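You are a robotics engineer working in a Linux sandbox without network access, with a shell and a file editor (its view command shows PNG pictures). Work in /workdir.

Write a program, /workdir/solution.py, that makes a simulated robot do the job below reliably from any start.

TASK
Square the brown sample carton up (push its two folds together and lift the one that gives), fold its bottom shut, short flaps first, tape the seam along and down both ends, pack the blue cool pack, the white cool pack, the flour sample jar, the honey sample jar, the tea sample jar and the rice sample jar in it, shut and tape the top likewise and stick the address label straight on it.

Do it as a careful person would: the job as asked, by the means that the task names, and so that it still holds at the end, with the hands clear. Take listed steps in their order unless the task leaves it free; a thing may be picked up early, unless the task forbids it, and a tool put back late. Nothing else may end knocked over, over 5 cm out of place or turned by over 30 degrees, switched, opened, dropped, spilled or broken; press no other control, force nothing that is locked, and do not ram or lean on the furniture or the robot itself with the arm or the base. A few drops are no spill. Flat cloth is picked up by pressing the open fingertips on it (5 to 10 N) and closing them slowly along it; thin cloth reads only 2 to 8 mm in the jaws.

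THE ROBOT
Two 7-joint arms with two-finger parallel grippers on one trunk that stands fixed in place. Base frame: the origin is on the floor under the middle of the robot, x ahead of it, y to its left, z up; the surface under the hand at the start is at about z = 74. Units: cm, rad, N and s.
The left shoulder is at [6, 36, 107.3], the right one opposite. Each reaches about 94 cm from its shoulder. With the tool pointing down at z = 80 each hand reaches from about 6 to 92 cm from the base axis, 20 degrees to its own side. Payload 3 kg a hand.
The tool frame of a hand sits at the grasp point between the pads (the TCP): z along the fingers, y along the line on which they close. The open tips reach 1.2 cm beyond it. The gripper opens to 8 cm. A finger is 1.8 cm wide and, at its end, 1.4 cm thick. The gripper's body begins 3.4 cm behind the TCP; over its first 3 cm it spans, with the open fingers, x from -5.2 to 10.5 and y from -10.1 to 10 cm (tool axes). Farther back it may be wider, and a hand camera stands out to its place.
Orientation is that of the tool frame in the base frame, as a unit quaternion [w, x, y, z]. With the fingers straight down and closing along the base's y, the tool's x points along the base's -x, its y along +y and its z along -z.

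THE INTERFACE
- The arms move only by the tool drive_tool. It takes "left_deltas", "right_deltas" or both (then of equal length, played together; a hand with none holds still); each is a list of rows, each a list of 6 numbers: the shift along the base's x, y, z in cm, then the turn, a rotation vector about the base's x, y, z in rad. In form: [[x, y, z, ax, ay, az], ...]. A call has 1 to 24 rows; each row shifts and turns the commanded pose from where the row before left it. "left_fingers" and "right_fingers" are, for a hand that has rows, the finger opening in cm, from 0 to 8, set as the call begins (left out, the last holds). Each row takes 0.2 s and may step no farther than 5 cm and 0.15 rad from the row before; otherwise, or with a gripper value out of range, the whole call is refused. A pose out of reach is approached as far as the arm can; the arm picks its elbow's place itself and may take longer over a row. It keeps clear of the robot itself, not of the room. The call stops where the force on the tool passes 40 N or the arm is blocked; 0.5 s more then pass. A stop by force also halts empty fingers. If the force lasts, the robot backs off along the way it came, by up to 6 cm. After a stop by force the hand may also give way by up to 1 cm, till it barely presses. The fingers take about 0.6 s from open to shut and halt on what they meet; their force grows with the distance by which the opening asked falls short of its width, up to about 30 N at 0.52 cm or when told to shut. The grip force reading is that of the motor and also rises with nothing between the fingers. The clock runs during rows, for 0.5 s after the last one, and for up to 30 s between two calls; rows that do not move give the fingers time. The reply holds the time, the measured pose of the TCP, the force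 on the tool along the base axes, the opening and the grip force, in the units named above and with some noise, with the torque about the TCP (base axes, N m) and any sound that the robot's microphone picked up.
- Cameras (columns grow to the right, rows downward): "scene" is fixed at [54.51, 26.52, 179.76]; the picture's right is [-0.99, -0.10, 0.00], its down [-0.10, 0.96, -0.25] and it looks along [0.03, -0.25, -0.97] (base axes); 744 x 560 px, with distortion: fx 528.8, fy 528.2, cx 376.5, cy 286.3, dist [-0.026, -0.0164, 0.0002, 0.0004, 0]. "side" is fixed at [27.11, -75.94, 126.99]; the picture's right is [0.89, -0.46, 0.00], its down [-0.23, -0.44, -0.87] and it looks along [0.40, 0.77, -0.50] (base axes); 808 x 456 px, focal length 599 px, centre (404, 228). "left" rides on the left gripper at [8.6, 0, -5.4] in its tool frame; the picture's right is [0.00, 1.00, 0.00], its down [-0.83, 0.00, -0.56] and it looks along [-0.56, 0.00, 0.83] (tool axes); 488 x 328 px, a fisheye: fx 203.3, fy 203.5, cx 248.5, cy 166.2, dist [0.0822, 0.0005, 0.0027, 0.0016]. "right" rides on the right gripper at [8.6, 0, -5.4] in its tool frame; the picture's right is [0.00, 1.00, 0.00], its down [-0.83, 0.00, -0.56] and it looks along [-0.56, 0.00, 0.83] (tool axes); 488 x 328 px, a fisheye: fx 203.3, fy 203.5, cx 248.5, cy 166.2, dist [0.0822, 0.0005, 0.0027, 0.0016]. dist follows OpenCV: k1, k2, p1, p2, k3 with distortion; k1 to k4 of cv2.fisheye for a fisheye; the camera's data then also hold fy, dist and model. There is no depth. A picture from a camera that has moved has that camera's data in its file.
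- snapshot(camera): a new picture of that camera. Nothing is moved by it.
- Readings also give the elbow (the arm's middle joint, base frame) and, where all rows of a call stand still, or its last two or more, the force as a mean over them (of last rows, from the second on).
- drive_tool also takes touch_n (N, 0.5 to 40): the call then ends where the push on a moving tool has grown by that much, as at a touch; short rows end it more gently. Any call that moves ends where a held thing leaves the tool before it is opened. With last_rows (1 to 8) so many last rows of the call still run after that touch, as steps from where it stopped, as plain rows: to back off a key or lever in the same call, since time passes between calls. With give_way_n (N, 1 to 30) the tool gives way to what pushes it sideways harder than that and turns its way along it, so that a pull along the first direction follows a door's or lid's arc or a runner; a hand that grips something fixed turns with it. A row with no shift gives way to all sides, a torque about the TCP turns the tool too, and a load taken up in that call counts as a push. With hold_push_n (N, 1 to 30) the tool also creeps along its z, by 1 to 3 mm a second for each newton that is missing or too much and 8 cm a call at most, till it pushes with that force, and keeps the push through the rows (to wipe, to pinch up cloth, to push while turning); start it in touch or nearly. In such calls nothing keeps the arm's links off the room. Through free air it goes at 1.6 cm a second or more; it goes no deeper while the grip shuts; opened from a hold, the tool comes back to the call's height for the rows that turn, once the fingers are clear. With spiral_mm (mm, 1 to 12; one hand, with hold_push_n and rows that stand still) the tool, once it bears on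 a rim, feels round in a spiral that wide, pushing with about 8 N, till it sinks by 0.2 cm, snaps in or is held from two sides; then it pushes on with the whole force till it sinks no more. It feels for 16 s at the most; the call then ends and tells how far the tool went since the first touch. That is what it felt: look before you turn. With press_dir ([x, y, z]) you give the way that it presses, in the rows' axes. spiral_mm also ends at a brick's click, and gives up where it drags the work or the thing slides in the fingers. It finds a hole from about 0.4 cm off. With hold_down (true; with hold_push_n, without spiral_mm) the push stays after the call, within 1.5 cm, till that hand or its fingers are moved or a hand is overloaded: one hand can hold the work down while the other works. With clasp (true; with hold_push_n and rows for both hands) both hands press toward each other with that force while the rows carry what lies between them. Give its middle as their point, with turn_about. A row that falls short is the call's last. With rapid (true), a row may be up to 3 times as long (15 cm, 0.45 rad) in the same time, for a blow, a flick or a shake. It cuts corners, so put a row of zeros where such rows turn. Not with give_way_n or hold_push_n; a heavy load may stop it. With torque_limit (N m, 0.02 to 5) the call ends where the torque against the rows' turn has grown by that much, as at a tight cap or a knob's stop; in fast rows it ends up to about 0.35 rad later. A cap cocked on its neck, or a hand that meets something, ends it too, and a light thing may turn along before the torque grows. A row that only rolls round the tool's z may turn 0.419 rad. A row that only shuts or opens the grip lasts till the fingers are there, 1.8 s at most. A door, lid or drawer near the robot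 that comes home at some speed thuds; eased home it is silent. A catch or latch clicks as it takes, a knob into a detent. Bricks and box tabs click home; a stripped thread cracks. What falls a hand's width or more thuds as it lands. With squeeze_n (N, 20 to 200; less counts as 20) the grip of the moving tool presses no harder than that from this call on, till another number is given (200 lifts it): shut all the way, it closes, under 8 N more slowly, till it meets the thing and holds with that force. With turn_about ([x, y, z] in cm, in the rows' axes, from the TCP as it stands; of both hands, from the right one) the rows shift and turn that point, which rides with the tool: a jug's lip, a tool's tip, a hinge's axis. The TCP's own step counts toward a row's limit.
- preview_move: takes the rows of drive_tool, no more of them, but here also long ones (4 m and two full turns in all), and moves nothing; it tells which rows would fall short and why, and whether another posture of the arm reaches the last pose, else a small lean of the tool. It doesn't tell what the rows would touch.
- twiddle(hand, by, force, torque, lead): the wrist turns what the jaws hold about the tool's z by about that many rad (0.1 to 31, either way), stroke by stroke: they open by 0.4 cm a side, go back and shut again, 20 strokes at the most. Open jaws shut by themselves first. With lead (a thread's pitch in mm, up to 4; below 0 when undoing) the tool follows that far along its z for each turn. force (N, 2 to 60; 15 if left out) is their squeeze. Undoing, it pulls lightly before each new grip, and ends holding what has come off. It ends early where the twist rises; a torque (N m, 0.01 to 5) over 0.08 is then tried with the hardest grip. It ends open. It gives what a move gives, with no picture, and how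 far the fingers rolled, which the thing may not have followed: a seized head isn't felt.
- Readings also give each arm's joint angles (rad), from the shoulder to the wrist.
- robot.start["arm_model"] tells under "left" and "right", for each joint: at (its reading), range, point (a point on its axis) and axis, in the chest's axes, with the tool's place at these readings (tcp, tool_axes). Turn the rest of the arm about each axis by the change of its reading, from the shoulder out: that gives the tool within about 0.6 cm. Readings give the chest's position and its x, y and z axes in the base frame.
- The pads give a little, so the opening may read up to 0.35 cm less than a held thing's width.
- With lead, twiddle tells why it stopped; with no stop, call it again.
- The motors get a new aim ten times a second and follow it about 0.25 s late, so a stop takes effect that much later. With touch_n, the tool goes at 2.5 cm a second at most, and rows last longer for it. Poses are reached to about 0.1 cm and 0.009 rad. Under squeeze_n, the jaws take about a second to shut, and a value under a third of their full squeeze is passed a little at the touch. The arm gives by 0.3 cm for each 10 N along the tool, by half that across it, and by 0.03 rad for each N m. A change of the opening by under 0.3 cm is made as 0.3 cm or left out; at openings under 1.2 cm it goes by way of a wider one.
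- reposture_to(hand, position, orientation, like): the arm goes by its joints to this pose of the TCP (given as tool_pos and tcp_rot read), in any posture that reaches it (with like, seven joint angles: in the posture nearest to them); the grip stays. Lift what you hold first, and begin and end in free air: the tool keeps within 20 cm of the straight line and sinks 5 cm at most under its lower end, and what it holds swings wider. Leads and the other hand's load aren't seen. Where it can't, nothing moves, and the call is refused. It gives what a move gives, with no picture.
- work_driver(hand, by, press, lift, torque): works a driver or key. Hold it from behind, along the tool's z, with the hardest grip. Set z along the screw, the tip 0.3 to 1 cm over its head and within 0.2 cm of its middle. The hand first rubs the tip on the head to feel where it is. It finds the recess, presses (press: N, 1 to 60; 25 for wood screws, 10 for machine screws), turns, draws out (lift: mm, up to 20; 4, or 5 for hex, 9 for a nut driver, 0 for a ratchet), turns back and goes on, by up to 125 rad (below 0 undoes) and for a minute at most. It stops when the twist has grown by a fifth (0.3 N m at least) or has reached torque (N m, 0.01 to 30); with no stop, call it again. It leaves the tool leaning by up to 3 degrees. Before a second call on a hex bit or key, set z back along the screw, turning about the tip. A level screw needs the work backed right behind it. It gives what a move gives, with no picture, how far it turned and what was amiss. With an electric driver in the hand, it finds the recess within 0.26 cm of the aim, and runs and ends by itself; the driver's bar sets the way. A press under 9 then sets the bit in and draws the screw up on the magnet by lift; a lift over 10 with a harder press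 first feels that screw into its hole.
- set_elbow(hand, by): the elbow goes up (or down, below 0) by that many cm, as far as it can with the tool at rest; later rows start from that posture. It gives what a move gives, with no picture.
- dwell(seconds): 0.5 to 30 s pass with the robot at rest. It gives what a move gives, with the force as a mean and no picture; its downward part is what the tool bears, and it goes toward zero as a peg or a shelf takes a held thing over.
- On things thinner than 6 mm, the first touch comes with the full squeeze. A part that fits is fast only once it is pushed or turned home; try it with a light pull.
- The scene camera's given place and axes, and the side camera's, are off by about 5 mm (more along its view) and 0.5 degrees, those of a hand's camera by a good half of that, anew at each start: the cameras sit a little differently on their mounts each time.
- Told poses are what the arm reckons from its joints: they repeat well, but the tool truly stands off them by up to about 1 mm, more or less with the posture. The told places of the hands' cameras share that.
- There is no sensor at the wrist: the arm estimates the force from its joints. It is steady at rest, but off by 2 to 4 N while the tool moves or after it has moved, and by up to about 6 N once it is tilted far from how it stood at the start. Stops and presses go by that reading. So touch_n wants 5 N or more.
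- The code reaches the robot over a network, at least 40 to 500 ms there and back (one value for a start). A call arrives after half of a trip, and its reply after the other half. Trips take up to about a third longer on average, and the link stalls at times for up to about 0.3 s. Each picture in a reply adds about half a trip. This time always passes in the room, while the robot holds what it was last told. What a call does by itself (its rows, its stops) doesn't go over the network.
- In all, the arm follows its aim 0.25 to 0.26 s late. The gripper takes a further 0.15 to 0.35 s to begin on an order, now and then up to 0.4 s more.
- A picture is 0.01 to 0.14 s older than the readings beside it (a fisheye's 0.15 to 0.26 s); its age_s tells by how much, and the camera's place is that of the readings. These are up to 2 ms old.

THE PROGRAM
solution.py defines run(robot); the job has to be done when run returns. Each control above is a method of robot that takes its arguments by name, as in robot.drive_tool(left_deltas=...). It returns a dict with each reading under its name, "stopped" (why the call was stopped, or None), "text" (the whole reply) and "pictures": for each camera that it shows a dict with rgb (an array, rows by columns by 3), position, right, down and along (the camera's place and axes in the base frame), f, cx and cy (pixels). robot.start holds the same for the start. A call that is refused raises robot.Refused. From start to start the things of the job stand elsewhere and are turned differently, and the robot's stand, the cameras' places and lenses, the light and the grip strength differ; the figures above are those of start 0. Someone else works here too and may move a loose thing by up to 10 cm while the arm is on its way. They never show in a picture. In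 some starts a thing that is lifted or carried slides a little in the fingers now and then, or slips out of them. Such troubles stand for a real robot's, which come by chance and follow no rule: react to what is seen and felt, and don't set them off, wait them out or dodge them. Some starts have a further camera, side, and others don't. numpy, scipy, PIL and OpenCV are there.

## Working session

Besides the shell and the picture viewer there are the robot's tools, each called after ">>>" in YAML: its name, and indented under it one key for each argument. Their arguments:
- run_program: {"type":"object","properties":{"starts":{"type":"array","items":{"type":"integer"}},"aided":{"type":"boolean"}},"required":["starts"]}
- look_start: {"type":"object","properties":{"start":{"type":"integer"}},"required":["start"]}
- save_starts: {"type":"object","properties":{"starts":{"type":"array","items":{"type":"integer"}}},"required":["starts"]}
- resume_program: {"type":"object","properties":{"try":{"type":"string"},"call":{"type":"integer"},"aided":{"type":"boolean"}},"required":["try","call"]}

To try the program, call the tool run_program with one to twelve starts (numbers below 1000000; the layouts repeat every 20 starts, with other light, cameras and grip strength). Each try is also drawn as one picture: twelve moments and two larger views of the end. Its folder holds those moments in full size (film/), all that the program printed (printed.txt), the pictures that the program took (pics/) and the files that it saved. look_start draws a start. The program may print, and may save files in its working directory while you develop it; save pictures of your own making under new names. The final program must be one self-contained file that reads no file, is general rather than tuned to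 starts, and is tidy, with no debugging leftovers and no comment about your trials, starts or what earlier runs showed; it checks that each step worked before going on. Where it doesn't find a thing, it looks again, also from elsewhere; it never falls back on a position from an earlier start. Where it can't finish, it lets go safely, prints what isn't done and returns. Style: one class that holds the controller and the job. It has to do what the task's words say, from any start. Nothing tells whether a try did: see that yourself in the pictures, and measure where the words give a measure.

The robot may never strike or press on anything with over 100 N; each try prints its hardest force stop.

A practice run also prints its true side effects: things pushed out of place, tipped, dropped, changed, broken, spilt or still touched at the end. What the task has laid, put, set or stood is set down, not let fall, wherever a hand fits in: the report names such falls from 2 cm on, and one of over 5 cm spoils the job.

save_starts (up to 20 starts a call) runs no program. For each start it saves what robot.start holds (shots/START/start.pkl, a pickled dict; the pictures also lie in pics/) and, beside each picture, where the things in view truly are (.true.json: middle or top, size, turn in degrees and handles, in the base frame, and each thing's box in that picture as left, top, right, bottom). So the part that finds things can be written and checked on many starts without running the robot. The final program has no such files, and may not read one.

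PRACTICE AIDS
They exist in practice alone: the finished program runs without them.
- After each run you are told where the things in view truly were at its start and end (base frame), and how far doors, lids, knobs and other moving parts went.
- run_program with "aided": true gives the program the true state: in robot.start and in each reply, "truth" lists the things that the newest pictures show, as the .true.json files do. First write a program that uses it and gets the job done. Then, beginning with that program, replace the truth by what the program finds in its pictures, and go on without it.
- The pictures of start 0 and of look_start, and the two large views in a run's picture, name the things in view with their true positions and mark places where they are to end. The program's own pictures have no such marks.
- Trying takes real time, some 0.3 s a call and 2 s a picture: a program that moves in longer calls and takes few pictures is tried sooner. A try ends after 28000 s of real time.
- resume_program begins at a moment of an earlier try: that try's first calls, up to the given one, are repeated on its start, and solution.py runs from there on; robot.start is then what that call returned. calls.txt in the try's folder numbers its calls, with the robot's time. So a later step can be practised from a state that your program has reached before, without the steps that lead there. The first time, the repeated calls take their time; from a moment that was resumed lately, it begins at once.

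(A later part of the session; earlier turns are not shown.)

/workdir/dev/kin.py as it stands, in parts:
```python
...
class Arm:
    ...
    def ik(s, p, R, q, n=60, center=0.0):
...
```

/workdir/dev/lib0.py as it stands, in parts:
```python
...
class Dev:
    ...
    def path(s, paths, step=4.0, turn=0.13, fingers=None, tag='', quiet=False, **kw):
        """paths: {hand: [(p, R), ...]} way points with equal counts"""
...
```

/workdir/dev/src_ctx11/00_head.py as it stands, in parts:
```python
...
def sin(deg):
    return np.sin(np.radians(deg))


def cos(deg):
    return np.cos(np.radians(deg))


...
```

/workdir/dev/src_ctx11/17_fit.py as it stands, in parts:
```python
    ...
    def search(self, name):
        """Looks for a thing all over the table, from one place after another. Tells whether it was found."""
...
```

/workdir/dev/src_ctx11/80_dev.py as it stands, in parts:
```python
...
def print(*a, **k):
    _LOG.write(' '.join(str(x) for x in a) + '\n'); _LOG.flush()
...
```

```bash
cd /workdir/dev; ./sm 12 'stopped|leant|thud|TROUBLE|Error|Mishap|note label|elb-|elb0|BAD' 12
```

```text
## 068_start100 last label maxoff 0.4
   [314] 610s white L[65.6,29.0,77.7] F[0,0,-1] w6.4 | stopped in row 10 (left hand): the force on the tool changed by as much as was asked
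   [321] 622s white L[65.7,29.0,77.7] F[1,1,0] w6.4 | stopped in row 10 (left hand): the force on the tool changed by as much as was asked
   Mishap: it found no way there; nothing moved
   Mishap: it found no way there; nothing moved
   Mishap: it found no way there; nothing moved
   Mishap: it found no way there; nothing moved
   Mishap: it found no way there; nothing moved
   Mishap: it found no way there; nothing moved
   TROUBLE it found no way there; nothing moved
## 068_start101 last rub maxoff 0.3
   Mishap: the carton is not under the left hand
   label  note label 0.8 [ 0.29 4.01 -0.19]
   rub  note label 0.8 [ 0.31 4.01 -0.09]
## 068_start102 last rub maxoff 0.2
   survey  note spot label 0.61 [73.4 17.3 0.1] None err [-0.8 -1. -0.9] BAD
   survey  note spot white pack 0.73 [67.7 31.4 63.5] None err [-0.6 -0.8 -0.5] BAD
   survey  note spot flour jar 0.8 [43.3 12.1 26.2] None err [-0.4 -0.9 0. ] BAD
   survey  note spot tea jar 0.77 [78. 4.2 18.3] None err [-0.6 -0.9 0. ] BAD
   survey  note spot rice jar 0.9 [60.6 11.7 25.4] None err [-0.5 -0.9 0. ] BAD
   tape    note gauge [-0.05  7.76  0.07] -0.24444927249233062
   tape    note gauge [-0.06  7.82 -0.11] -0.2808788331061599
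   tape    note gauge [-0.03  6.79  0.36] -0.2630067546871103
   blue  note spot tea jar 0.59 [77.5 5.3 12.6] None err [-1.1 0.2 0. ] BAD
   flour  note spot honey jar 0.74 [52.2 35.7 14.8] None err [-0.2 -1.1 0. ] BAD
   honey  note spot rice jar 0.71 [60.9 13.9 14.3] None err [-0.2 1.3 0. ] BAD
   tape2    note gauge [0.05 8.22 0.58] -0.27346658257828016
   tape2    note gauge [0.05 8.31 0.48] -0.2849790189065232
   tape2    note gauge [0.04 7.64 0.38] -0.2774826240933832
   [576] 1213s label R[59.7,-14.8,86.0] F[-1,-1,2] w0.0g14 ft=90 kt=90 lt=90 rt=90 | stopped in row 2 (left hand): the held thing left the tool
   Mishap: stopped in row 2 (left hand): the held thing left the tool
   label  note label 0.69 [0.88 4.22 0.11]
   rub  note label 0.71 [ 0.91 4.19 -0.13]
## 068_start103 last rub maxoff 0.4
   Mishap: the blue pack has slipped
   Mishap: the white pack has slipped
   Mishap: the carton is not under the left hand
   label  note label 0.6 [0.47 4.07 0.16]
   rub  note label 0.59 [0.48 4.06 0.19]
## 068_start104 last rub maxoff 0.4
   square  note spot flat carton 0.73 [ 56.6 -19.4 -19.2] None err [-0.6 -7. 1.8] BAD
   [192] 378s tape R[28.2,-28.9,102.1] F[0,-2,-6] w2.2g25 G[-3.9,1.7,0.0]t90 | the right upper arm leant on something,up to 5 N
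   blue  note spot white pack 0.49 [ 59.5 39.1 120.8] None err [ 1. 0.1 -1.2] BAD
   label  note label 0.61 [0.1 4.23 0.68]
   rub  note label 0.6 [0.11 4.22 0.62]
## 068_start105 last rub maxoff 1.0
   Mishap: the tube did not open
   [334] 629s white L[58.9,37.5,77.6] F[-2,0,0] w7.3 | stopped in row 11 (left hand): the force on the tool changed by as much as was asked
   Mishap: the carton is not under the left hand
   Mishap: the tape gun has slipped
   label  note label 0.63 [ 0.77 4.09 -0.34]
   rub  note label 0.63 [ 0.71 4.05 -0.23]
## 068_start106 last rub maxoff 0.3
   [187] 369s tape R[24.2,-21.6,104.9] F[-2,0,-3] w2.3g40 !q4:2.98 G[-3.5,1.6,0.0]t90 | the right upper arm leant on something,up to 8 N
   [590] 1233s label L[30.5,12.6,110.1] F[2,0,-2] w1.5 elb0.4 R[51.8,-7.3,110.1] F[0,1,0] w0.0g31 ft=90 kt=90 lt=90 rt=90
   [591] 1238s label L[30.5,12.6,110.1] F[2,-2,-1] w1.5 elb0.4 R[48.0,-48.0,110.0] F[-2,1,2] w0.0g31 ft=90 kt=90 lt=90 rt=90
   label  note label 0.77 [0.54 3.99 0.72]
   rub  note label 0.76 [0.55 4.02 0.85]
## 068_start107 last rub maxoff 0.5
   blue  note spot white pack 0.65 [68. 31.1 64.5] None err [ 0.9 -0.6 1.5] BAD
   label  note label 0.75 [0.63 4.17 0.35]
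   rub  note label 0.73 [0.66 4.14 0.31]
## 068_start108 last rub maxoff 0.5
   tape    note gauge [ 0.01 -2.26  0.12] -0.32158484396509146
   label  note label 0.56 [ 0.63 4. -0.37]
   rub  note label 0.57 [ 0.66 3.94 -0.52]
## 068_start110 last rub maxoff 0.4
   survey  note spot flat carton 0.73 [ 59.6 -12.5 -6.7] None err [-0.3 -1.1 0.3] BAD
   white  note spot flour jar 0.73 [37.3 14.9 40. ] None err [-0.9 -0.5 0. ] BAD
   label  note label 0.82 [ 0.46 4.03 -0.28]
   rub  note label 0.82 [ 0.43 4.05 -0.24]
## 068_start111 last rub maxoff 0.3
   blue  note spot white pack 0.66 [62.8 33.2 26.4] None err [ 0.6 -1.1 1.4] BAD
   label  note label 0.6 [0.11 4.05 0.67]
   rub  note label 0.59 [0.12 4.05 0.85]
## 068_start117 last rub maxoff 0.6
   label  note label 0.66 [0.42 3.81 0.3 ]
   rub  note label 0.66 [0.48 3.83 0.33]
```

```bash
cd /workdir/dev; ./lq 068_start100 label 170 | head -24; echo; ./lq 068_start100 white 170 | head -34
```

```text
== label at call 575 qL [ 0.1 -0.4  0.1  2.4  0.   1.1  0.2] qR [-0.3 -0.4  0.   2.4  0.   1.1 -0.3]
576 L[74.6,11.8,106.0] F[0,1,0] w8.0 R[48.0,-48.0,110.0] F[-1,0,2] w8.0
577 L[74.6,11.8,102.0] F[1,1,0] w8.0
   note spot label 0.66 [78.3 11.4 21.2] None err [-0.1 -0.7 -0.8] 
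579 L[74.6,11.8,106.0] F[0,1,-2] w8.0
580 L[75.3,11.4,106.0] F[0,0,0] w8.0 R[48.0,-48.0,110.0] F[-1,0,2] w8.0
581 L[75.2,11.4,102.0] F[1,0,0] w8.0
   note spot label 0.68 [78.2 12.2 21.5] None err [-0.1  0.2 -0.5] 
583 L[75.2,11.4,105.9] F[0,1,-2] w8.0
585 L[78.3,11.3,106.0] F[1,1,-1] w8.0 R[48.0,-48.0,110.0] F[-2,0,2] w8.0
Mishap: it found no way there; nothing moved
587 L[78.3,11.3,106.0] F[1,1,-1] w8.0 R[48.0,-48.0,110.0] F[-2,0,2] w8.0
588 R[48.0,-48.0,110.0] F[-2,0,2] w8.0
589 R[48.0,-48.0,113.0] F[0,-1,2] w8.0
590 L[78.3,11.3,106.0] F[1,1,-2] w8.0
591 L[78.3,11.3,109.0] F[0,1,0] w8.0
592 R[48.0,-48.0,113.0] F[-1,-1,2] w8.0
593 L[78.3,11.3,109.0] F[0,1,0] w8.0
594 L[78.3,11.3,109.0] F[1,1,0] w8.0 R[48.0,-48.0,110.0] F[-1,-1,2] w8.0
595 L[48.0,28.0,110.0] F[0,0,1] w8.0 R[48.0,-48.0,110.0] F[-1,-1,2] w8.0
596 L[48.0,28.0,110.0] F[1,0,0] w8.0 R[42.6,-25.7,108.6] F[-1,0,2] w8.0
597 R[42.7,-25.9,108.6] F[-1,0,2] w8.0
599 L[48.0,28.0,110.0] F[1,1,0] w8.0 R[74.6,-14.2,108.6] F[-1,0,1] w8.0
600 R[74.6,-14.2,108.6] F[-1,0,1] w8.0

== white at call 309 qL [ 0.9  0.6  0.1  1.2 -0.   1.3 -2.2] qR [-0.2 -0.4 -0.   2.4 -0.   1.1 -0.3]
310 L[66.1,29.5,106.0] F[-1,2,-1] w8.0 R[48.0,-48.0,110.0] F[0,0,0] w8.0
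311 L[66.1,29.4,95.0] F[0,0,-2] w8.0
   note spot flour jar 0.0 [48.2  0.3  9.7] None err [ 0.4 -0.2  0. ] 
   note spot honey jar 0.88 [60.6 38.8 32.4] None err [ 0.  -0.5  0. ] 
   note spot tea jar 0.67 [63.6  8.6 63. ] None err [-0.1 -0.6  0. ] 
   note spot rice jar 0.74 [65.  19.7 38.1] None err [-0.  -0.5  0. ] 
   note spot white pack 0.77 [66.5 29.  -6.1] None err [ 0.  -0.7 -0.1] 
   note grasp 1.05 [65.64 29.1  76.1 ] 173.85 6.4
313 L[65.7,29.0,81.6] F[-1,1,0] w6.4
314 L[65.6,29.0,77.7] F[0,0,-1] w6.4 | stopped in row 10 (left hand): the force on the tool changed by as much as was asked
315 L[65.6,29.0,77.7] F[0,0,-1] w6.4
316 L[65.6,29.0,106.0] F[0,2,-2] w6.4
317 L[65.6,29.1,106.0] F[0,1,-1] w6.4 R[48.0,-48.0,110.0] F[0,0,2] w8.0
318 L[65.6,29.1,95.0] F[-1,0,-1] w8.0
   note spot flour jar 0 None None
   note spot honey jar 0.88 [60.6 38.8 12.4] None err [ 0.  -0.5  0. ] 
   note spot tea jar 0.67 [63.6  8.6 16.5] None err [-0.1 -0.6  0. ] 
   note spot rice jar 0.74 [64.9 19.7  6.8] None err [-0.1 -0.5  0. ] 
   note spot white pack 0.77 [ 66.5  29.  174.1] 0 err [-0.  -0.7  0.1] 
   note grasp 0.96 [65.59 29.05 76.1 ] 174.14 6.4
320 L[65.6,29.0,81.6] F[1,1,0] w6.4
321 L[65.7,29.0,77.7] F[1,1,0] w6.4 | stopped in row 10 (left hand): the force on the tool changed by as much as was asked
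322 L[65.6,29.0,77.7] F[2,1,2] w6.4
323 L[65.6,29.0,106.0] F[0,-1,-1] w6.4
324 L[65.6,29.0,106.0] F[1,0,-1] w6.4 R[48.0,-48.0,110.0] F[0,0,1] w8.0
325 L[65.6,29.0,95.0] F[0,0,-1] w8.0
   note spot flour jar 0 None None
   note spot honey jar 0.88 [60.6 38.8 -5.4] None err [ 0.  -0.5  0. ] 
   note spot tea jar 0.66 [63.6  8.6 13.3] None err [-0.1 -0.6  0. ] 
   note spot rice jar 0.74 [65.  19.7 32.9] None err [-0.  -0.5  0. ] 
   note spot white pack 0.78 [66.5 29.  -6.3] 0 err [ 0.  -0.7 -0.3] 
   note grasp 0.99 [65.62 29.1  76.1 ] 173.65 6.4
327 L[65.6,29.1,81.6] F[0,1,-1] w6.4
```

```bash
cd /workdir/runs; for s in 101 103 105; do echo "## $s"; grep -n -B9 -A1 "Mishap: the carton is not under" 068_start$s/log.txt | sed -E 's/ C\[[^ ]*//' | cut -c1-150; done
```

```text
## 101
598-[488] 943s tape2 L[49.4,-22.8,86.5] F[-3,0,-1] w6.0 G[-4.0,1.7,0.1]t90 ft=90 kt=90 lt=90
599-[489] 948s tape2 L[54.4,-12.9,86.4] F[-3,-1,0] w8.0 G[-3.9,1.8,0.1]t90 ft=90 kt=90 lt=90 rt=90
600-[490] 949s tape2 L[54.4,-12.8,86.1] F[-3,0,-1] w8.0 G[-3.9,1.8,0.1]t90 ft=90 kt=90 lt=90 rt=90
601-[491] 950s tape2 L[54.4,-12.8,85.8] F[-2,0,0] w8.0 G[-3.9,1.8,0.1]t90 ft=90 kt=90 lt=90 rt=90
602-[492] 951s tape2 L[54.4,-12.9,85.8] F[-3,1,5] w8.0 G[-3.9,1.8,0.1]t90 ft=90 kt=90 lt=90 rt=90
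603-[493] 952s tape2 L[54.4,-12.9,85.8] F[-5,3,10] w8.0 G[-3.9,1.8,0.1]t90 ft=90 kt=90 lt=90 rt=90
604-[494] 953s tape2 L[54.4,-12.8,85.7] F[-6,4,12] w8.0 G[-3.9,1.8,0.1]t90 ft=90 kt=90 lt=90 rt=90
605-[495] 954s tape2 L[54.4,-12.8,85.7] F[-6,3,12] w8.0 G[-3.9,1.8,0.1]t90 ft=90 kt=90 lt=90 rt=90
606-[496] 955s tape2 L[54.4,-12.8,85.7] F[-6,4,14] w8.0 G[-3.9,1.8,0.1]t90 ft=90 kt=90 lt=90 rt=90
607:Mishap: the carton is not under the left hand
608-[497] 957s tape2 L[54.4,-12.8,85.7] F[-6,4,14] w8.0 R[63.7,-17.5,103.8] F[5,0,9] w2.2g24 G[-3.9,1.8,0.1]t90 ft=90 kt=90 lt=90 rt=90
## 103
666-[543] 1119s tape2 R[63.9,-17.5,103.7] F[6,3,14] w2.2g44 G[-3.8,1.7,0.0]t90 ft=90 kt=90 lt=90 | ~rip,rip
667-[544] 1120s tape2 L[49.3,-22.9,86.6] F[1,1,-1] w6.0 G[-3.8,1.7,0.1]t90 ft=90 kt=90 lt=90
668-[545] 1125s tape2 L[54.3,-12.9,86.6] F[2,0,1] w8.0 G[-3.9,1.7,-0.0]t90 ft=90 kt=90 lt=90 rt=90
669-[546] 1126s tape2 L[54.3,-13.0,86.2] F[1,0,-1] w8.0 G[-3.9,1.7,-0.0]t90 ft=90 kt=90 lt=90 rt=90
670-[547] 1127s tape2 L[54.3,-12.9,85.9] F[0,0,1] w8.0 G[-3.9,1.7,-0.0]t90 ft=90 kt=90 lt=90 rt=90
671-[548] 1128s tape2 L[54.3,-12.9,85.8] F[0,1,5] w8.0 G[-3.9,1.7,-0.0]t90 ft=90 kt=90 lt=90 rt=90
672-[549] 1129s tape2 L[54.3,-12.9,85.8] F[-1,2,9] w8.0 G[-3.9,1.7,-0.0]t90 ft=90 kt=90 lt=90 rt=90
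673-[550] 1130s tape2 L[54.3,-12.9,85.8] F[-2,3,11] w8.0 G[-3.9,1.7,-0.0]t90 ft=90 kt=90 lt=90 rt=90
674-[551] 1131s tape2 L[54.3,-12.9,85.8] F[-2,4,13] w8.0 G[-3.9,1.7,-0.0]t90 ft=90 kt=90 lt=90 rt=90
675:Mishap: the carton is not under the left hand
676-[552] 1134s tape2 L[54.3,-12.9,85.8] F[-2,4,13] w8.0 R[63.8,-17.5,103.7] F[4,2,15] w2.2g44 G[-3.9,1.7,-0.0]t90 ft=90 kt=90 lt=90 rt=90
## 105
661-[537] 1049s tape2 L[49.3,-22.7,86.5] F[-1,0,-2] w6.0 G[-3.7,1.8,-0.1]t90 ft=90 kt=90 lt=90
662-[538] 1054s tape2 L[54.4,-12.7,86.5] F[0,2,0] w8.0 G[-3.8,1.8,-0.1]t90 ft=90 kt=90 lt=90 rt=90
663-[539] 1054s tape2 L[54.4,-12.7,86.1] F[0,2,0] w8.0 G[-3.8,1.8,-0.1]t90 ft=90 kt=90 lt=90 rt=90
664-[540] 1056s tape2 L[54.4,-12.8,85.8] F[0,2,1] w8.0 G[-3.8,1.8,-0.1]t90 ft=90 kt=90 lt=90 rt=90
665-[541] 1056s tape2 L[54.3,-12.8,85.7] F[-1,2,6] w8.0 G[-3.8,1.8,-0.1]t90 ft=90 kt=90 lt=90 rt=90
666-[542] 1058s tape2 L[54.3,-12.8,85.7] F[-2,3,8] w8.0 G[-3.8,1.8,-0.1]t90 ft=90 kt=90 lt=90 rt=90
667-[543] 1059s tape2 L[54.3,-12.8,85.7] F[-3,4,12] w8.0 G[-3.8,1.7,-0.0]t90 ft=90 kt=90 lt=90 rt=90
668-[544] 1060s tape2 L[54.3,-12.8,85.7] F[-3,5,14] w8.0 G[-3.8,1.7,-0.0]t90 ft=90 kt=90 lt=90 rt=90
669-[545] 1061s tape2 L[54.3,-12.8,85.7] F[-3,5,14] w8.0 G[-3.8,1.7,-0.0]t90 ft=90 kt=90 lt=90 rt=90
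670:Mishap: the carton is not under the left hand
671-[546] 1063s tape2 L[54.3,-12.8,85.7] F[-3,5,14] w8.0 R[63.8,-17.6,103.7] F[0,1,9] w2.2g45 G[-3.8,1.7,-0.0]t90 ft=90 kt=90 lt=90 rt=90
```

```bash
cd /workdir/runs; f(){ sed -E 's/ C\[[^ ]*//; s/ (ft|kt|lt|rt|fb|kb|lb|rb)=90//g; s/, /,/g' | cut -c1-165; }; grep -B26 -A3 "Mishap: the tube did not" 068_start105/log.txt | f; echo; grep -B3 -A3 "leant" 068_start106/log.txt | f; echo; grep -B3 -A2 "leant" 068_start104/log.txt | f; echo;  grep -B9 -A3 "Mishap: stopped in row 2" 068_start102/log.txt | f; grep -h "note inside" 068*/log.txt | awk '{printf "%s ",$3}'
```

```text
[50] 76s square L[64.5,-5.4,75.5] F[2,1,-1] w4.0 R[58.1,-44.2,76.5] F[-1,-1,0] w8.0 lw=2
[51] 77s square L[64.5,-5.6,75.5] F[2,1,-1] w4.0 R[58.2,-44.2,76.5] F[-1,-1,0] w8.0 lw=2
[52] 78s square L[64.4,-5.7,75.5] F[2,2,-1] w4.0 R[58.2,-44.0,76.5] F[-1,-1,0] w8.0 lw=2
[53] 79s square L[64.5,-5.8,75.5] F[1,2,-1] w4.0 R[58.2,-43.9,76.5] F[-1,0,0] w8.0 lw=2
[54] 80s square L[64.4,-5.9,75.5] F[1,2,-1] w4.0 R[58.2,-43.9,76.5] F[-1,-1,0] w8.0 lw=2
[55] 81s square L[64.4,-5.9,75.5] F[1,2,-1] w4.0 R[58.3,-43.8,76.5] F[-1,-1,0] w8.0 lw=2
[56] 82s square L[64.4,-6.1,75.5] F[1,2,-1] w4.0 R[58.2,-43.7,76.5] F[-1,-1,0] w8.0 lw=2
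[57] 83s square L[64.4,-6.0,75.5] F[2,4,-1] w4.0 R[58.3,-43.7,76.5] F[-1,-3,0] w8.0 lw=2
[58] 84s square L[64.4,-6.0,75.5] F[2,6,-1] w4.0 R[58.4,-43.6,76.5] F[-2,-5,0] w8.0 lw=2
[59] 86s square L[64.4,-6.1,75.4] F[1,6,0] w4.0 R[58.3,-43.5,79.5] F[-3,-6,-1] w8.0 lw=2
[60] 87s square L[64.4,-6.0,75.4] F[2,7,-1] w4.0 R[58.3,-43.4,79.6] F[-3,-7,-1] w8.0 lw=2
[61] 88s square L[64.4,-5.9,75.5] F[2,8,0] w4.0 R[58.4,-43.3,79.5] F[-3,-9,0] w8.0 lw=2
[62] 89s square L[64.5,-5.8,75.4] F[2,10,0] w4.0 R[58.4,-43.2,79.5] F[-3,-11,0] w8.0 lw=2
[63] 90s square L[64.5,-5.7,75.4] F[2,12,0] w4.0 R[58.4,-43.1,79.6] F[-3,-12,0] w8.0 lw=2
[64] 96s square L[54.0,-12.2,76.4] F[0,2,2] w4.0 R[54.1,-38.2,93.7] F[-1,0,-1] w8.0 lw=2
[65] 97s square L[54.0,-12.2,76.4] F[-1,3,3] w4.0 R[54.1,-36.8,94.0] F[-2,0,-2] w8.0 lw=2
[66] 98s square L[54.0,-12.2,76.3] F[-4,5,12] w4.0 R[54.1,-36.2,93.1] F[-2,1,-1] w8.0 lw=2
[67] 99s square R[54.1,-36.2,92.8] F[-2,0,-2] w8.0 lw=2
[68] 100s square R[54.0,-36.1,92.4] F[-2,1,-1] w8.0 lw=2
[69] 101s square R[54.0,-36.1,91.9] F[-2,0,-1] w8.0 lw=2
[70] 102s square R[54.1,-36.2,91.5] F[-2,0,-2] w8.0 lw=2
[71] 103s square R[54.0,-36.2,91.1] F[-2,0,-1] w8.0 lw=2
[72] 104s square R[54.0,-36.2,90.7] F[-2,0,-2] w8.0 lw=2
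[73] 105s square R[54.0,-36.2,90.3] F[-1,0,-1] w8.0 lw=2
[74] 106s square R[54.1,-36.2,89.9] F[-2,0,-1] w8.0 lw=2
[75] 107s square R[54.1,-36.2,89.5] F[-1,-1,-2] w8.0 lw=2
Mishap: the tube did not open
[76] 110s square L[54.0,-12.2,76.3] F[-3,5,11] w4.0 R[54.1,-36.2,89.5] F[-1,-1,-2] w8.0 lw=2
[77] 111s square R[54.1,-36.2,89.5] F[-1,-1,-2] w8.0 lw=2
[78] 112s square R[54.1,-36.6,92.5] F[-1,-1,-2] w8.0 lw=2

   note rips top 8 0.4
[185] 366s tape R[24.2,-21.6,106.8] F[-2,-1,-3] w2.2g41 !q4:2.97 G[-3.4,1.8,0.0]t90 lw=90
   note gauge [-0.01 -0.27 -0.31] -0.09767835908027156
[187] 369s tape R[24.2,-21.6,104.9] F[-2,0,-3] w2.3g40 !q4:2.98 G[-3.5,1.6,0.0]t90 lw=90 | the right upper arm leant on something,up to 8 N
[188] 370s tape R[24.4,-21.6,105.0] F[-3,0,-4] w2.2g41 !q4:2.97 G[-3.5,1.6,0.1]t90 lw=90
[189] 372s tape R[24.6,-21.5,104.9] F[-2,0,-4] w2.2g41 !q4:2.97 G[-3.5,1.6,0.0]t90 lw=90
[190] 373s tape R[24.8,-21.4,104.9] F[-2,0,-4] w2.2g41 !q4:2.96 G[-3.5,1.7,0.0]t90 lw=90

   note rips top 8 0.8
[190] 373s tape R[30.7,-28.0,107.2] F[1,-1,-7] w2.2g24 G[-3.8,1.7,0.1]t90 lw=90
   note gauge [-0.01 -0.41 -0.32] -0.08847873971102627
[192] 378s tape R[28.2,-28.9,102.1] F[0,-2,-6] w2.2g25 G[-3.9,1.7,0.0]t90 lw=90 | the right upper arm leant on something,up to 5 N
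[193] 379s tape R[28.4,-28.8,102.1] F[-1,0,-6] w2.2g24 G[-3.9,1.7,0.0]t90 lw=90
[194] 380s tape R[28.6,-28.7,102.1] F[-1,-1,-7] w2.2g24 G[-3.8,1.7,0.1]t90 lw=90

[570] 1199s label L[54.7,-16.5,94.4] F[0,-2,0] w0.0g21
   MOVED address label [ 58.6 -14.9  89.2] -> [ 56.9 -15.5  85.9] yaw -70.0 tilt 3
[571] 1204s label L[51.2,-17.7,88.1] F[1,-2,2] w0.0g22
[572] 1207s label R[59.7,-14.8,88.0] F[0,2,2] w0.0g14
[573] 1209s label R[59.7,-14.8,86.3] F[-1,1,0] w0.0g14
[574] 1210s label R[59.7,-14.8,86.1] F[0,0,1] w0.0g14
[575] 1212s label R[59.7,-14.8,86.0] F[-2,-1,6] w0.0g14
   MOVED address label [ 56.8 -15.5  85.8] -> [ 56.3 -15.7  84.5] yaw -70.0 tilt 0
[576] 1213s label R[59.7,-14.8,86.0] F[-1,-1,2] w0.0g14 | stopped in row 2 (left hand): the held thing left the tool; the commanded pose is now the measured one
Mishap: stopped in row 2 (left hand): the held thing left the tool; the commanded pose is now the measured one
[577] 1216s label L[51.2,-17.7,88.1] F[-1,0,2] w0.0g17 R[59.7,-14.8,86.0] F[0,-1,2] w0.0g14
[578] 1218s label R[59.7,-14.8,86.0] F[0,-1,1] w2.5
[579] 1219s label R[60.8,-14.4,88.8] F[0,1,-2] w2.5
inf 47.9 47.3 20.1 23.9 23.0 17.4 inf 49.2 42.3 20.2 21.4 19.3 19.2 inf 46.9 46.2 20.1 28.0 21.8 18.6 inf 0.0 48.8 0.0 47.3 20.0 24.1 21.4 18.4 inf 49.5 44.2 22.4 23.2 19.9 18.6 inf 47.7 48.3 19.6 22.6 20.2 18.8 inf 49.6 45.4 20.4 27.2 20.8 18.8 inf 47.4 44.2 18.9 22.2 21.4 18.6 inf 48.8 45.6 21.1 22.8 19.2 18.1 inf 45.1 50.6 17.3 27.6 21.2 20.0 inf 48.8 46.8 19.8 26.0 19.6 19.3 inf 47.5 50.3 21.0 26.2 30.9 18.8 
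```

```bash
cd /workdir/runs; cat > /tmp/sq.py <<'E'
import glob,re,sys
for d in sorted(glob.glob('/workdir/runs/06[158]_*')):
    L=[l for l in open(d+'/log.txt') if ' square L' in l and ' R[' in l]
    for i,l in enumerate(L):
        z=float(re.search(r'R\[[^,]*,[^,]*,([\d.]+)',l)[1])
        if i and 78.5<z<80.5 and float(re.search(r'R\[[^,]*,[^,]*,([\d.]+)',L[i-1])[1])<77:
            o=[]
            for m in L[i-1:i+6]:
                F=re.findall(r'F\[(-?\d+),(-?\d+),(-?\d+)\]',m); lw=re.search(r'lw=(\d+)',m)
                o.append(f"{(int(F[0][1])-int(F[1][1]))/2:.0f}/{lw[1] if lw else '?'}")
            print(d[-12:],' '.join(o))
E
python3 /tmp/sq.py; grep " square " 068_start105/log.txt | sed -n '21,26p' | grep -o "^\[[0-9]*\]\|C\[[^ ]*" | paste - -; grep "^\[\(5[89]\|6[0-7]\|8[0-9]\)\]" 068_start105/log.txt | grep -o "^\[[0-9]*\]\|C\[[^ ]*" | tr '\n' ' '
```

```text
061_start104 6/2 6/2 8/2 10/9 10/12 12/12 3/74
061_start106 5/2 5/2 8/2 10/2 12/2 11/12 2/76
061_start112 6/2 6/2 8/2 9/2 10/11 12/12 2/75
061_start113 6/2 6/2 8/2 10/2 12/2 12/12 2/76
061_start114 7/2 8/2 10/2 12/4 12/12 13/12 2/62
061_start115 4/2 4/2 6/2 7/2 8/5 10/13 1/60
061_start116 6/2 4/2 6/2 9/3 8/12 10/12 2/60
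061_start117 6/2 6/2 8/2 10/2 10/13 10/12 -0/76
061_start118 6/2 8/2 10/3 10/10 12/12 14/12 2/58
061_start119 4/2 4/2 6/2 7/5 8/12 10/12 -0/74
065_start100 8/2 7/2 9/2 10/6 11/12 14/12 4/75
065_start101 4/2 4/2 6/2 8/2 8/12 9/13 0/72
065_start102 6/2 6/2 8/2 10/2 12/2 14/2 2/75
065_start103 6/2 6/2 8/2 10/7 10/12 13/12 2/75
065_start105 6/2 5/2 8/2 8/2 11/2 12/2 4/71
065_start106 5/2 5/2 7/2 8/7 10/12 12/12 0/75
065_start107 4/2 4/2 6/2 8/2 8/2 10/6 1/75
065_start108 3/2 2/2 4/2 6/2 8/3 9/12 1/60
065_start109 8/2 7/2 8/2 10/2 11/12 12/13 4/74
065_start111 6/2 4/2 8/2 9/7 10/12 12/12 2/75
065_start115 4/2 4/2 5/2 7/5 6/12 8/13 1/65
065_start117 6/2 6/2 8/2 10/2 10/11 12/13 2/75
065_start117 6/4 3/14 4/14 7/14 9/14 11/14 1/73
068_start100 7/2 8/2 10/2 11/3 10/12 13/12 3/75
068_start101 2/2 4/2 5/2 7/3 6/11 8/13 1/61
068_start102 6/2 6/2 8/2 10/2 12/2 14/2 2/59
068_start103 5/2 6/2 8/2 10/2 12/2 12/12 1/72
068_start104 6/2 7/2 8/2 10/4 10/12 12/12 2/58
068_start105 6/2 6/2 7/2 8/2 10/2 12/2 1/2
068_start105 8/2 8/2 10/2 12/2 12/12 13/12 2/76
068_start106 5/2 5/2 7/2 10/2 10/12 12/12 2/75
068_start107 4/2 4/2 6/2 8/2 10/2 10/10 2/60
068_start108 6/2 5/2 6/2 8/2 10/2 12/2 2/59
068_start110 4/2 4/2 6/2 9/2 9/9 10/12 1/72
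068_start111 6/2 6/2 8/2 10/7 11/12 12/13 2/59
068_start117 6/2 6/2 6/2 8/2 9/11 10/13 1/75
[49]	C[62.3,-18.7,74.2]y-99t0
[50]	C[62.3,-18.7,74.2]y-99t0
[51]	C[62.3,-18.7,74.2]y-99t0
[52]	C[62.3,-18.7,74.2]y-99t0
[53]	C[62.3,-18.7,74.2]y-99t0
[54]	C[62.3,-18.7,74.2]y-99t0
[58] C[62.4,-18.8,74.2]y-99t0 [59] C[62.3,-18.8,75.0]y-99t4 [60] C[62.4,-18.7,75.1]y-99t4 [61] C[62.4,-18.6,75.1]y-99t4 [62] C[62.4,-18.5,75.1]y-99t4 [63] C[62.4,-18.4,75.1]y-99t4 [64] C[62.3,-19.3,74.2]y-99t0 [65] C[62.3,-19.3,74.2]y-99t0 [66] C[62.3,-19.3,74.2]y-99t0 [67] C[62.3,-19.3,74.2]y-99t0 [80] C[62.2,-19.1,74.2]y-99t0 [81] C[62.2,-19.1,74.2]y-99t0 [82] C[62.2,-19.1,74.2]y-99t0 [83] C[62.2,-19.1,74.2]y-99t0 [84] C[62.2,-19.1,74.2]y-99t0 [85] C[62.2,-19.1,74.2]y-99t0 [86] C[62.2,-19.1,74.2]y-99t0 [87] C[62.2,-19.1,74.2]y-99t0 [89] C[62.2,-19.1,74.2]y-99t0 
```

```bash
cd /workdir/dev; cat kin.py | head -50; cat > /tmp/h.py <<'E'
import glob,pickle,numpy as np,sys
sys.path.insert(0,'/workdir')
from scipy.spatial.transform import Rotation as R
np.set_printoptions(precision=1,suppress=True,linewidth=200)
for s in (106,104,101,100):
    for f in sorted(glob.glob(f'/workdir/runs/068_start{s}/*_tape*_right.pkl')):
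        d=pickle.load(open(f,'rb')); r=d['read']; p=np.array(r['right_tool_pos'])
        if p[0]<36 and r['right_gripper_force']>8:
            w,x,y,z=r['right_tcp_rot']; A=R.from_quat([x,y,z,w]).as_matrix()
            print(s,f[-20:],p,'x',A[:,0].round(2),'elbow',r['right_elbow'],np.round(r['right_joint angles'],2),d['box'][0], 'end',p+11.6*A[:,0])
E
python3 /tmp/h.py
```

```text
import numpy as np
from scipy.spatial.transform import Rotation as Rot
class Arm:
    def __init__(s, m, chest=(0, 0, 107.3)):
        s.at = np.array(m['at']); s.lo, s.hi = np.array(m['range']).T
        s.pt = np.array(m['point']) + chest; s.ax = np.array(m['axis']); s.ax /= np.linalg.norm(s.ax, axis=1)[:, None]
        s.tcp = np.array(m['tcp']) + chest; s.R = np.array(m['tool_axes']).T
    def fk(s, q):
        R = np.eye(3); t = np.zeros(3); P = []; A = []
        for i in range(7):
            P.append(R @ s.pt[i] + t); A.append(R @ s.ax[i])
            a = s.ax[i]; K = np.array([[0, -a[2], a[1]], [a[2], 0, -a[0]], [-a[1], a[0], 0]]); d = q[i] - s.at[i]
            Ri = np.eye(3) + np.sin(d) * K + (1 - np.cos(d)) * K @ K
            t = t + R @ (s.pt[i] - Ri @ s.pt[i]); R = R @ Ri
        return R @ s.tcp + t, R @ s.R, np.array(P), np.array(A)
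    def ik(s, p, R, q, n=60, center=0.0):
        q = np.array(q, float)
        for it in range(n):
            p0, R0, P, A = s.fk(q)
            e = np.r_[(p - p0) / 30, Rot.from_matrix(R @ R0.T).as_rotvec()]
            if np.linalg.norm(e) < 2e-4 and (not center or it > 15): break
            J = np.vstack([np.cross(A, p0 - P).T / 30, A.T])
            m = (2 * q - s.lo - s.hi) / (s.hi - s.lo); w = 1 / (1 + 20 * m ** 8)
            Jw = J * w; Ji = Jw.T @ np.linalg.inv(Jw @ J.T + 1e-4 * np.eye(6))
            dq = Ji @ e
            if center: dq += (np.eye(7) - Ji @ J) @ (-center * m ** 5)
            dq *= min(1, .3 / np.abs(dq).max()); q = np.clip(q + dq, s.lo + .01, s.hi - .01)
        return q, np.linalg.norm(e)
    def margin(s, q): return np.minimum(q - s.lo, s.hi - q)
    def follow(s, poses, q, center=0.2):
        p0, R0 = s.fk(q)[:2]; out = []
        for p, R in poses:
            rv = Rot.from_matrix(R @ R0.T).as_rotvec(); n = int(max(np.linalg.norm(p - p0) / 6, np.linalg.norm(rv) / .25)) + 1
            for k in range(1, n + 1): q, e = s.ik(p0 + (p - p0) * k / n, Rot.from_rotvec(rv * k / n).as_matrix() @ R0, q, center=center)
            out.append((q, e)); p0, R0 = p, R
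        return out
106 6/186_tape_right.pkl [ 24.2 -21.6 106.8] x [-0.7 -0.3  0.6] elbow [-1.11, -29.4, 138.49] [-0.6 -0.6  0.2  3.   1.1  2.1 -0.3] [ 49.1 -12.6  74. ] end [ 15.8 -24.6 114.3]
106 /512_tape2_right.pkl [ 24.3 -21.7  98.5] x [-0.7 -0.3  0.6] elbow [8.7, -35.01, 139.8] [-0.5 -0.2  0.3  3.   1.   1.8 -0.6] [ 49.1 -12.6  74. ] end [ 15.9 -24.7 106. ]
104 4/191_tape_right.pkl [ 30.7 -28.  107.2] x [-0.7 -0.3  0.7] elbow [6.99, -34.69, 139.91] [-0.6 -0.2  0.2  2.7  0.9  2.1 -0.4] [ 55.9 -19.   74. ] end [ 22.4 -31.  114.7]
104 /503_tape2_right.pkl [ 30.9 -28.1  98.7] x [-0.7 -0.3  0.6] elbow [13.89, -39.5, 138.81] [-0.7  0.   0.2  2.7  0.9  1.9 -0.6] [ 55.9 -19.   74. ] end [ 22.5 -31.1 106.1]
101 1/175_tape_right.pkl [ 32.  -29.3 106.9] x [-0.7 -0.3  0.6] elbow [8.69, -35.81, 139.79] [-0.7 -0.2  0.2  2.7  0.9  2.1 -0.4] [ 57. -20.  74.] end [ 23.7 -32.3 114.4]
101 /563_tape2_right.pkl [ 32.1 -29.3  98.5] x [-0.7 -0.3  0.7] elbow [14.89, -40.5, 138.38] [-0.7  0.1  0.3  2.7  0.8  1.9 -0.5] [ 57. -20.  74.] end [ 23.7 -32.3 106. ]
100 0/196_tape_right.pkl [ 33.8 -29.2 106.8] x [-0.7 -0.3  0.6] elbow [10.0, -36.6, 139.68] [-0.7 -0.1  0.3  2.6  0.9  2.  -0.4] [ 58.6 -20.   74. ] end [ 25.5 -32.3 114.3]
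100 /540_tape2_right.pkl [ 34.2 -29.   98.2] x [-0.7 -0.3  0.6] elbow [16.2, -41.3, 137.89] [-0.7  0.1  0.3  2.6  0.9  1.8 -0.5] [ 58.6 -20.   74. ] end [ 25.8 -32.  105.6]
```

```bash
cd /workdir/dev; cat > /tmp/r.py <<'E'
import pickle,numpy as np,sys
sys.path.insert(0,'/workdir/dev')
from kin import *
st=pickle.load(open('/workdir/shots/0/start.pkl','rb')); a=Arm(st['arm_model']['left'])
Rr=np.array([[-1,0,0],[0,1,0],[0,0,-1.]])
for z in (76,80,87,95,102,106,110,112,120):
    q=np.array([0,.3,0,1.5,0,1.2,0]); last=0
    for r in np.arange(60,95,.5):
        q,e=a.ik(np.array([6+r*np.cos(-.3),36+r*np.sin(-.3),z]),Rr,q,200)
        if e>2e-3: break
        last=r; ql=q
    print(z,last,ql.round(2))
E
python3 /tmp/r.py; grep -h "tea L" /workdir/runs/068_start102/log.txt | head -5 | cut -c1-140
```

```text
76 80.0 [ 0.3   1.46  0.    0.47 -0.    1.21  0.3 ]
80 80.0 [ 0.27  1.29  0.07  0.69 -0.07  1.17  0.32]
87 80.5 [ 0.27  1.22  0.07  0.63 -0.07  1.29  0.32]
95 80.0 [ 0.27  1.11  0.08  0.63 -0.07  1.4   0.32]
102 79.0 [ 0.27  1.06  0.09  0.55 -0.08  1.54  0.32]
106 78.0 [ 0.27  1.    0.09  0.55 -0.08  1.6   0.32]
110 76.5 [ 0.26  0.88  0.1   0.65 -0.07  1.61  0.32]
112 76.0 [ 0.27  0.9   0.09  0.56 -0.07  1.68  0.32]
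120 72.5 [ 0.27  0.82  0.09  0.49 -0.06  1.83  0.31]
[366] 760s tea L[77.5,5.3,106.0] F[0,0,2] w8.0 R[48.0,-47.9,110.0] F[-1,1,2] w8.0 C[45.3,-20.0,79.3]y90t90
[367] 761s tea L[77.6,5.2,94.9] F[0,0,0] w8.0 C[45.3,-20.0,79.3]y90t90
[369] 764s tea L[78.2,5.2,83.3] F[0,2,1] w7.4 C[45.3,-20.0,79.3]y90t90
[370] 766s tea L[78.2,5.3,77.8] F[1,1,-1] w7.4 C[45.3,-20.0,79.3]y90t90
[371] 768s tea L[78.3,5.3,77.8] F[1,0,-2] w4.5g21 C[45.3,-20.0,79.3]y90t90
```

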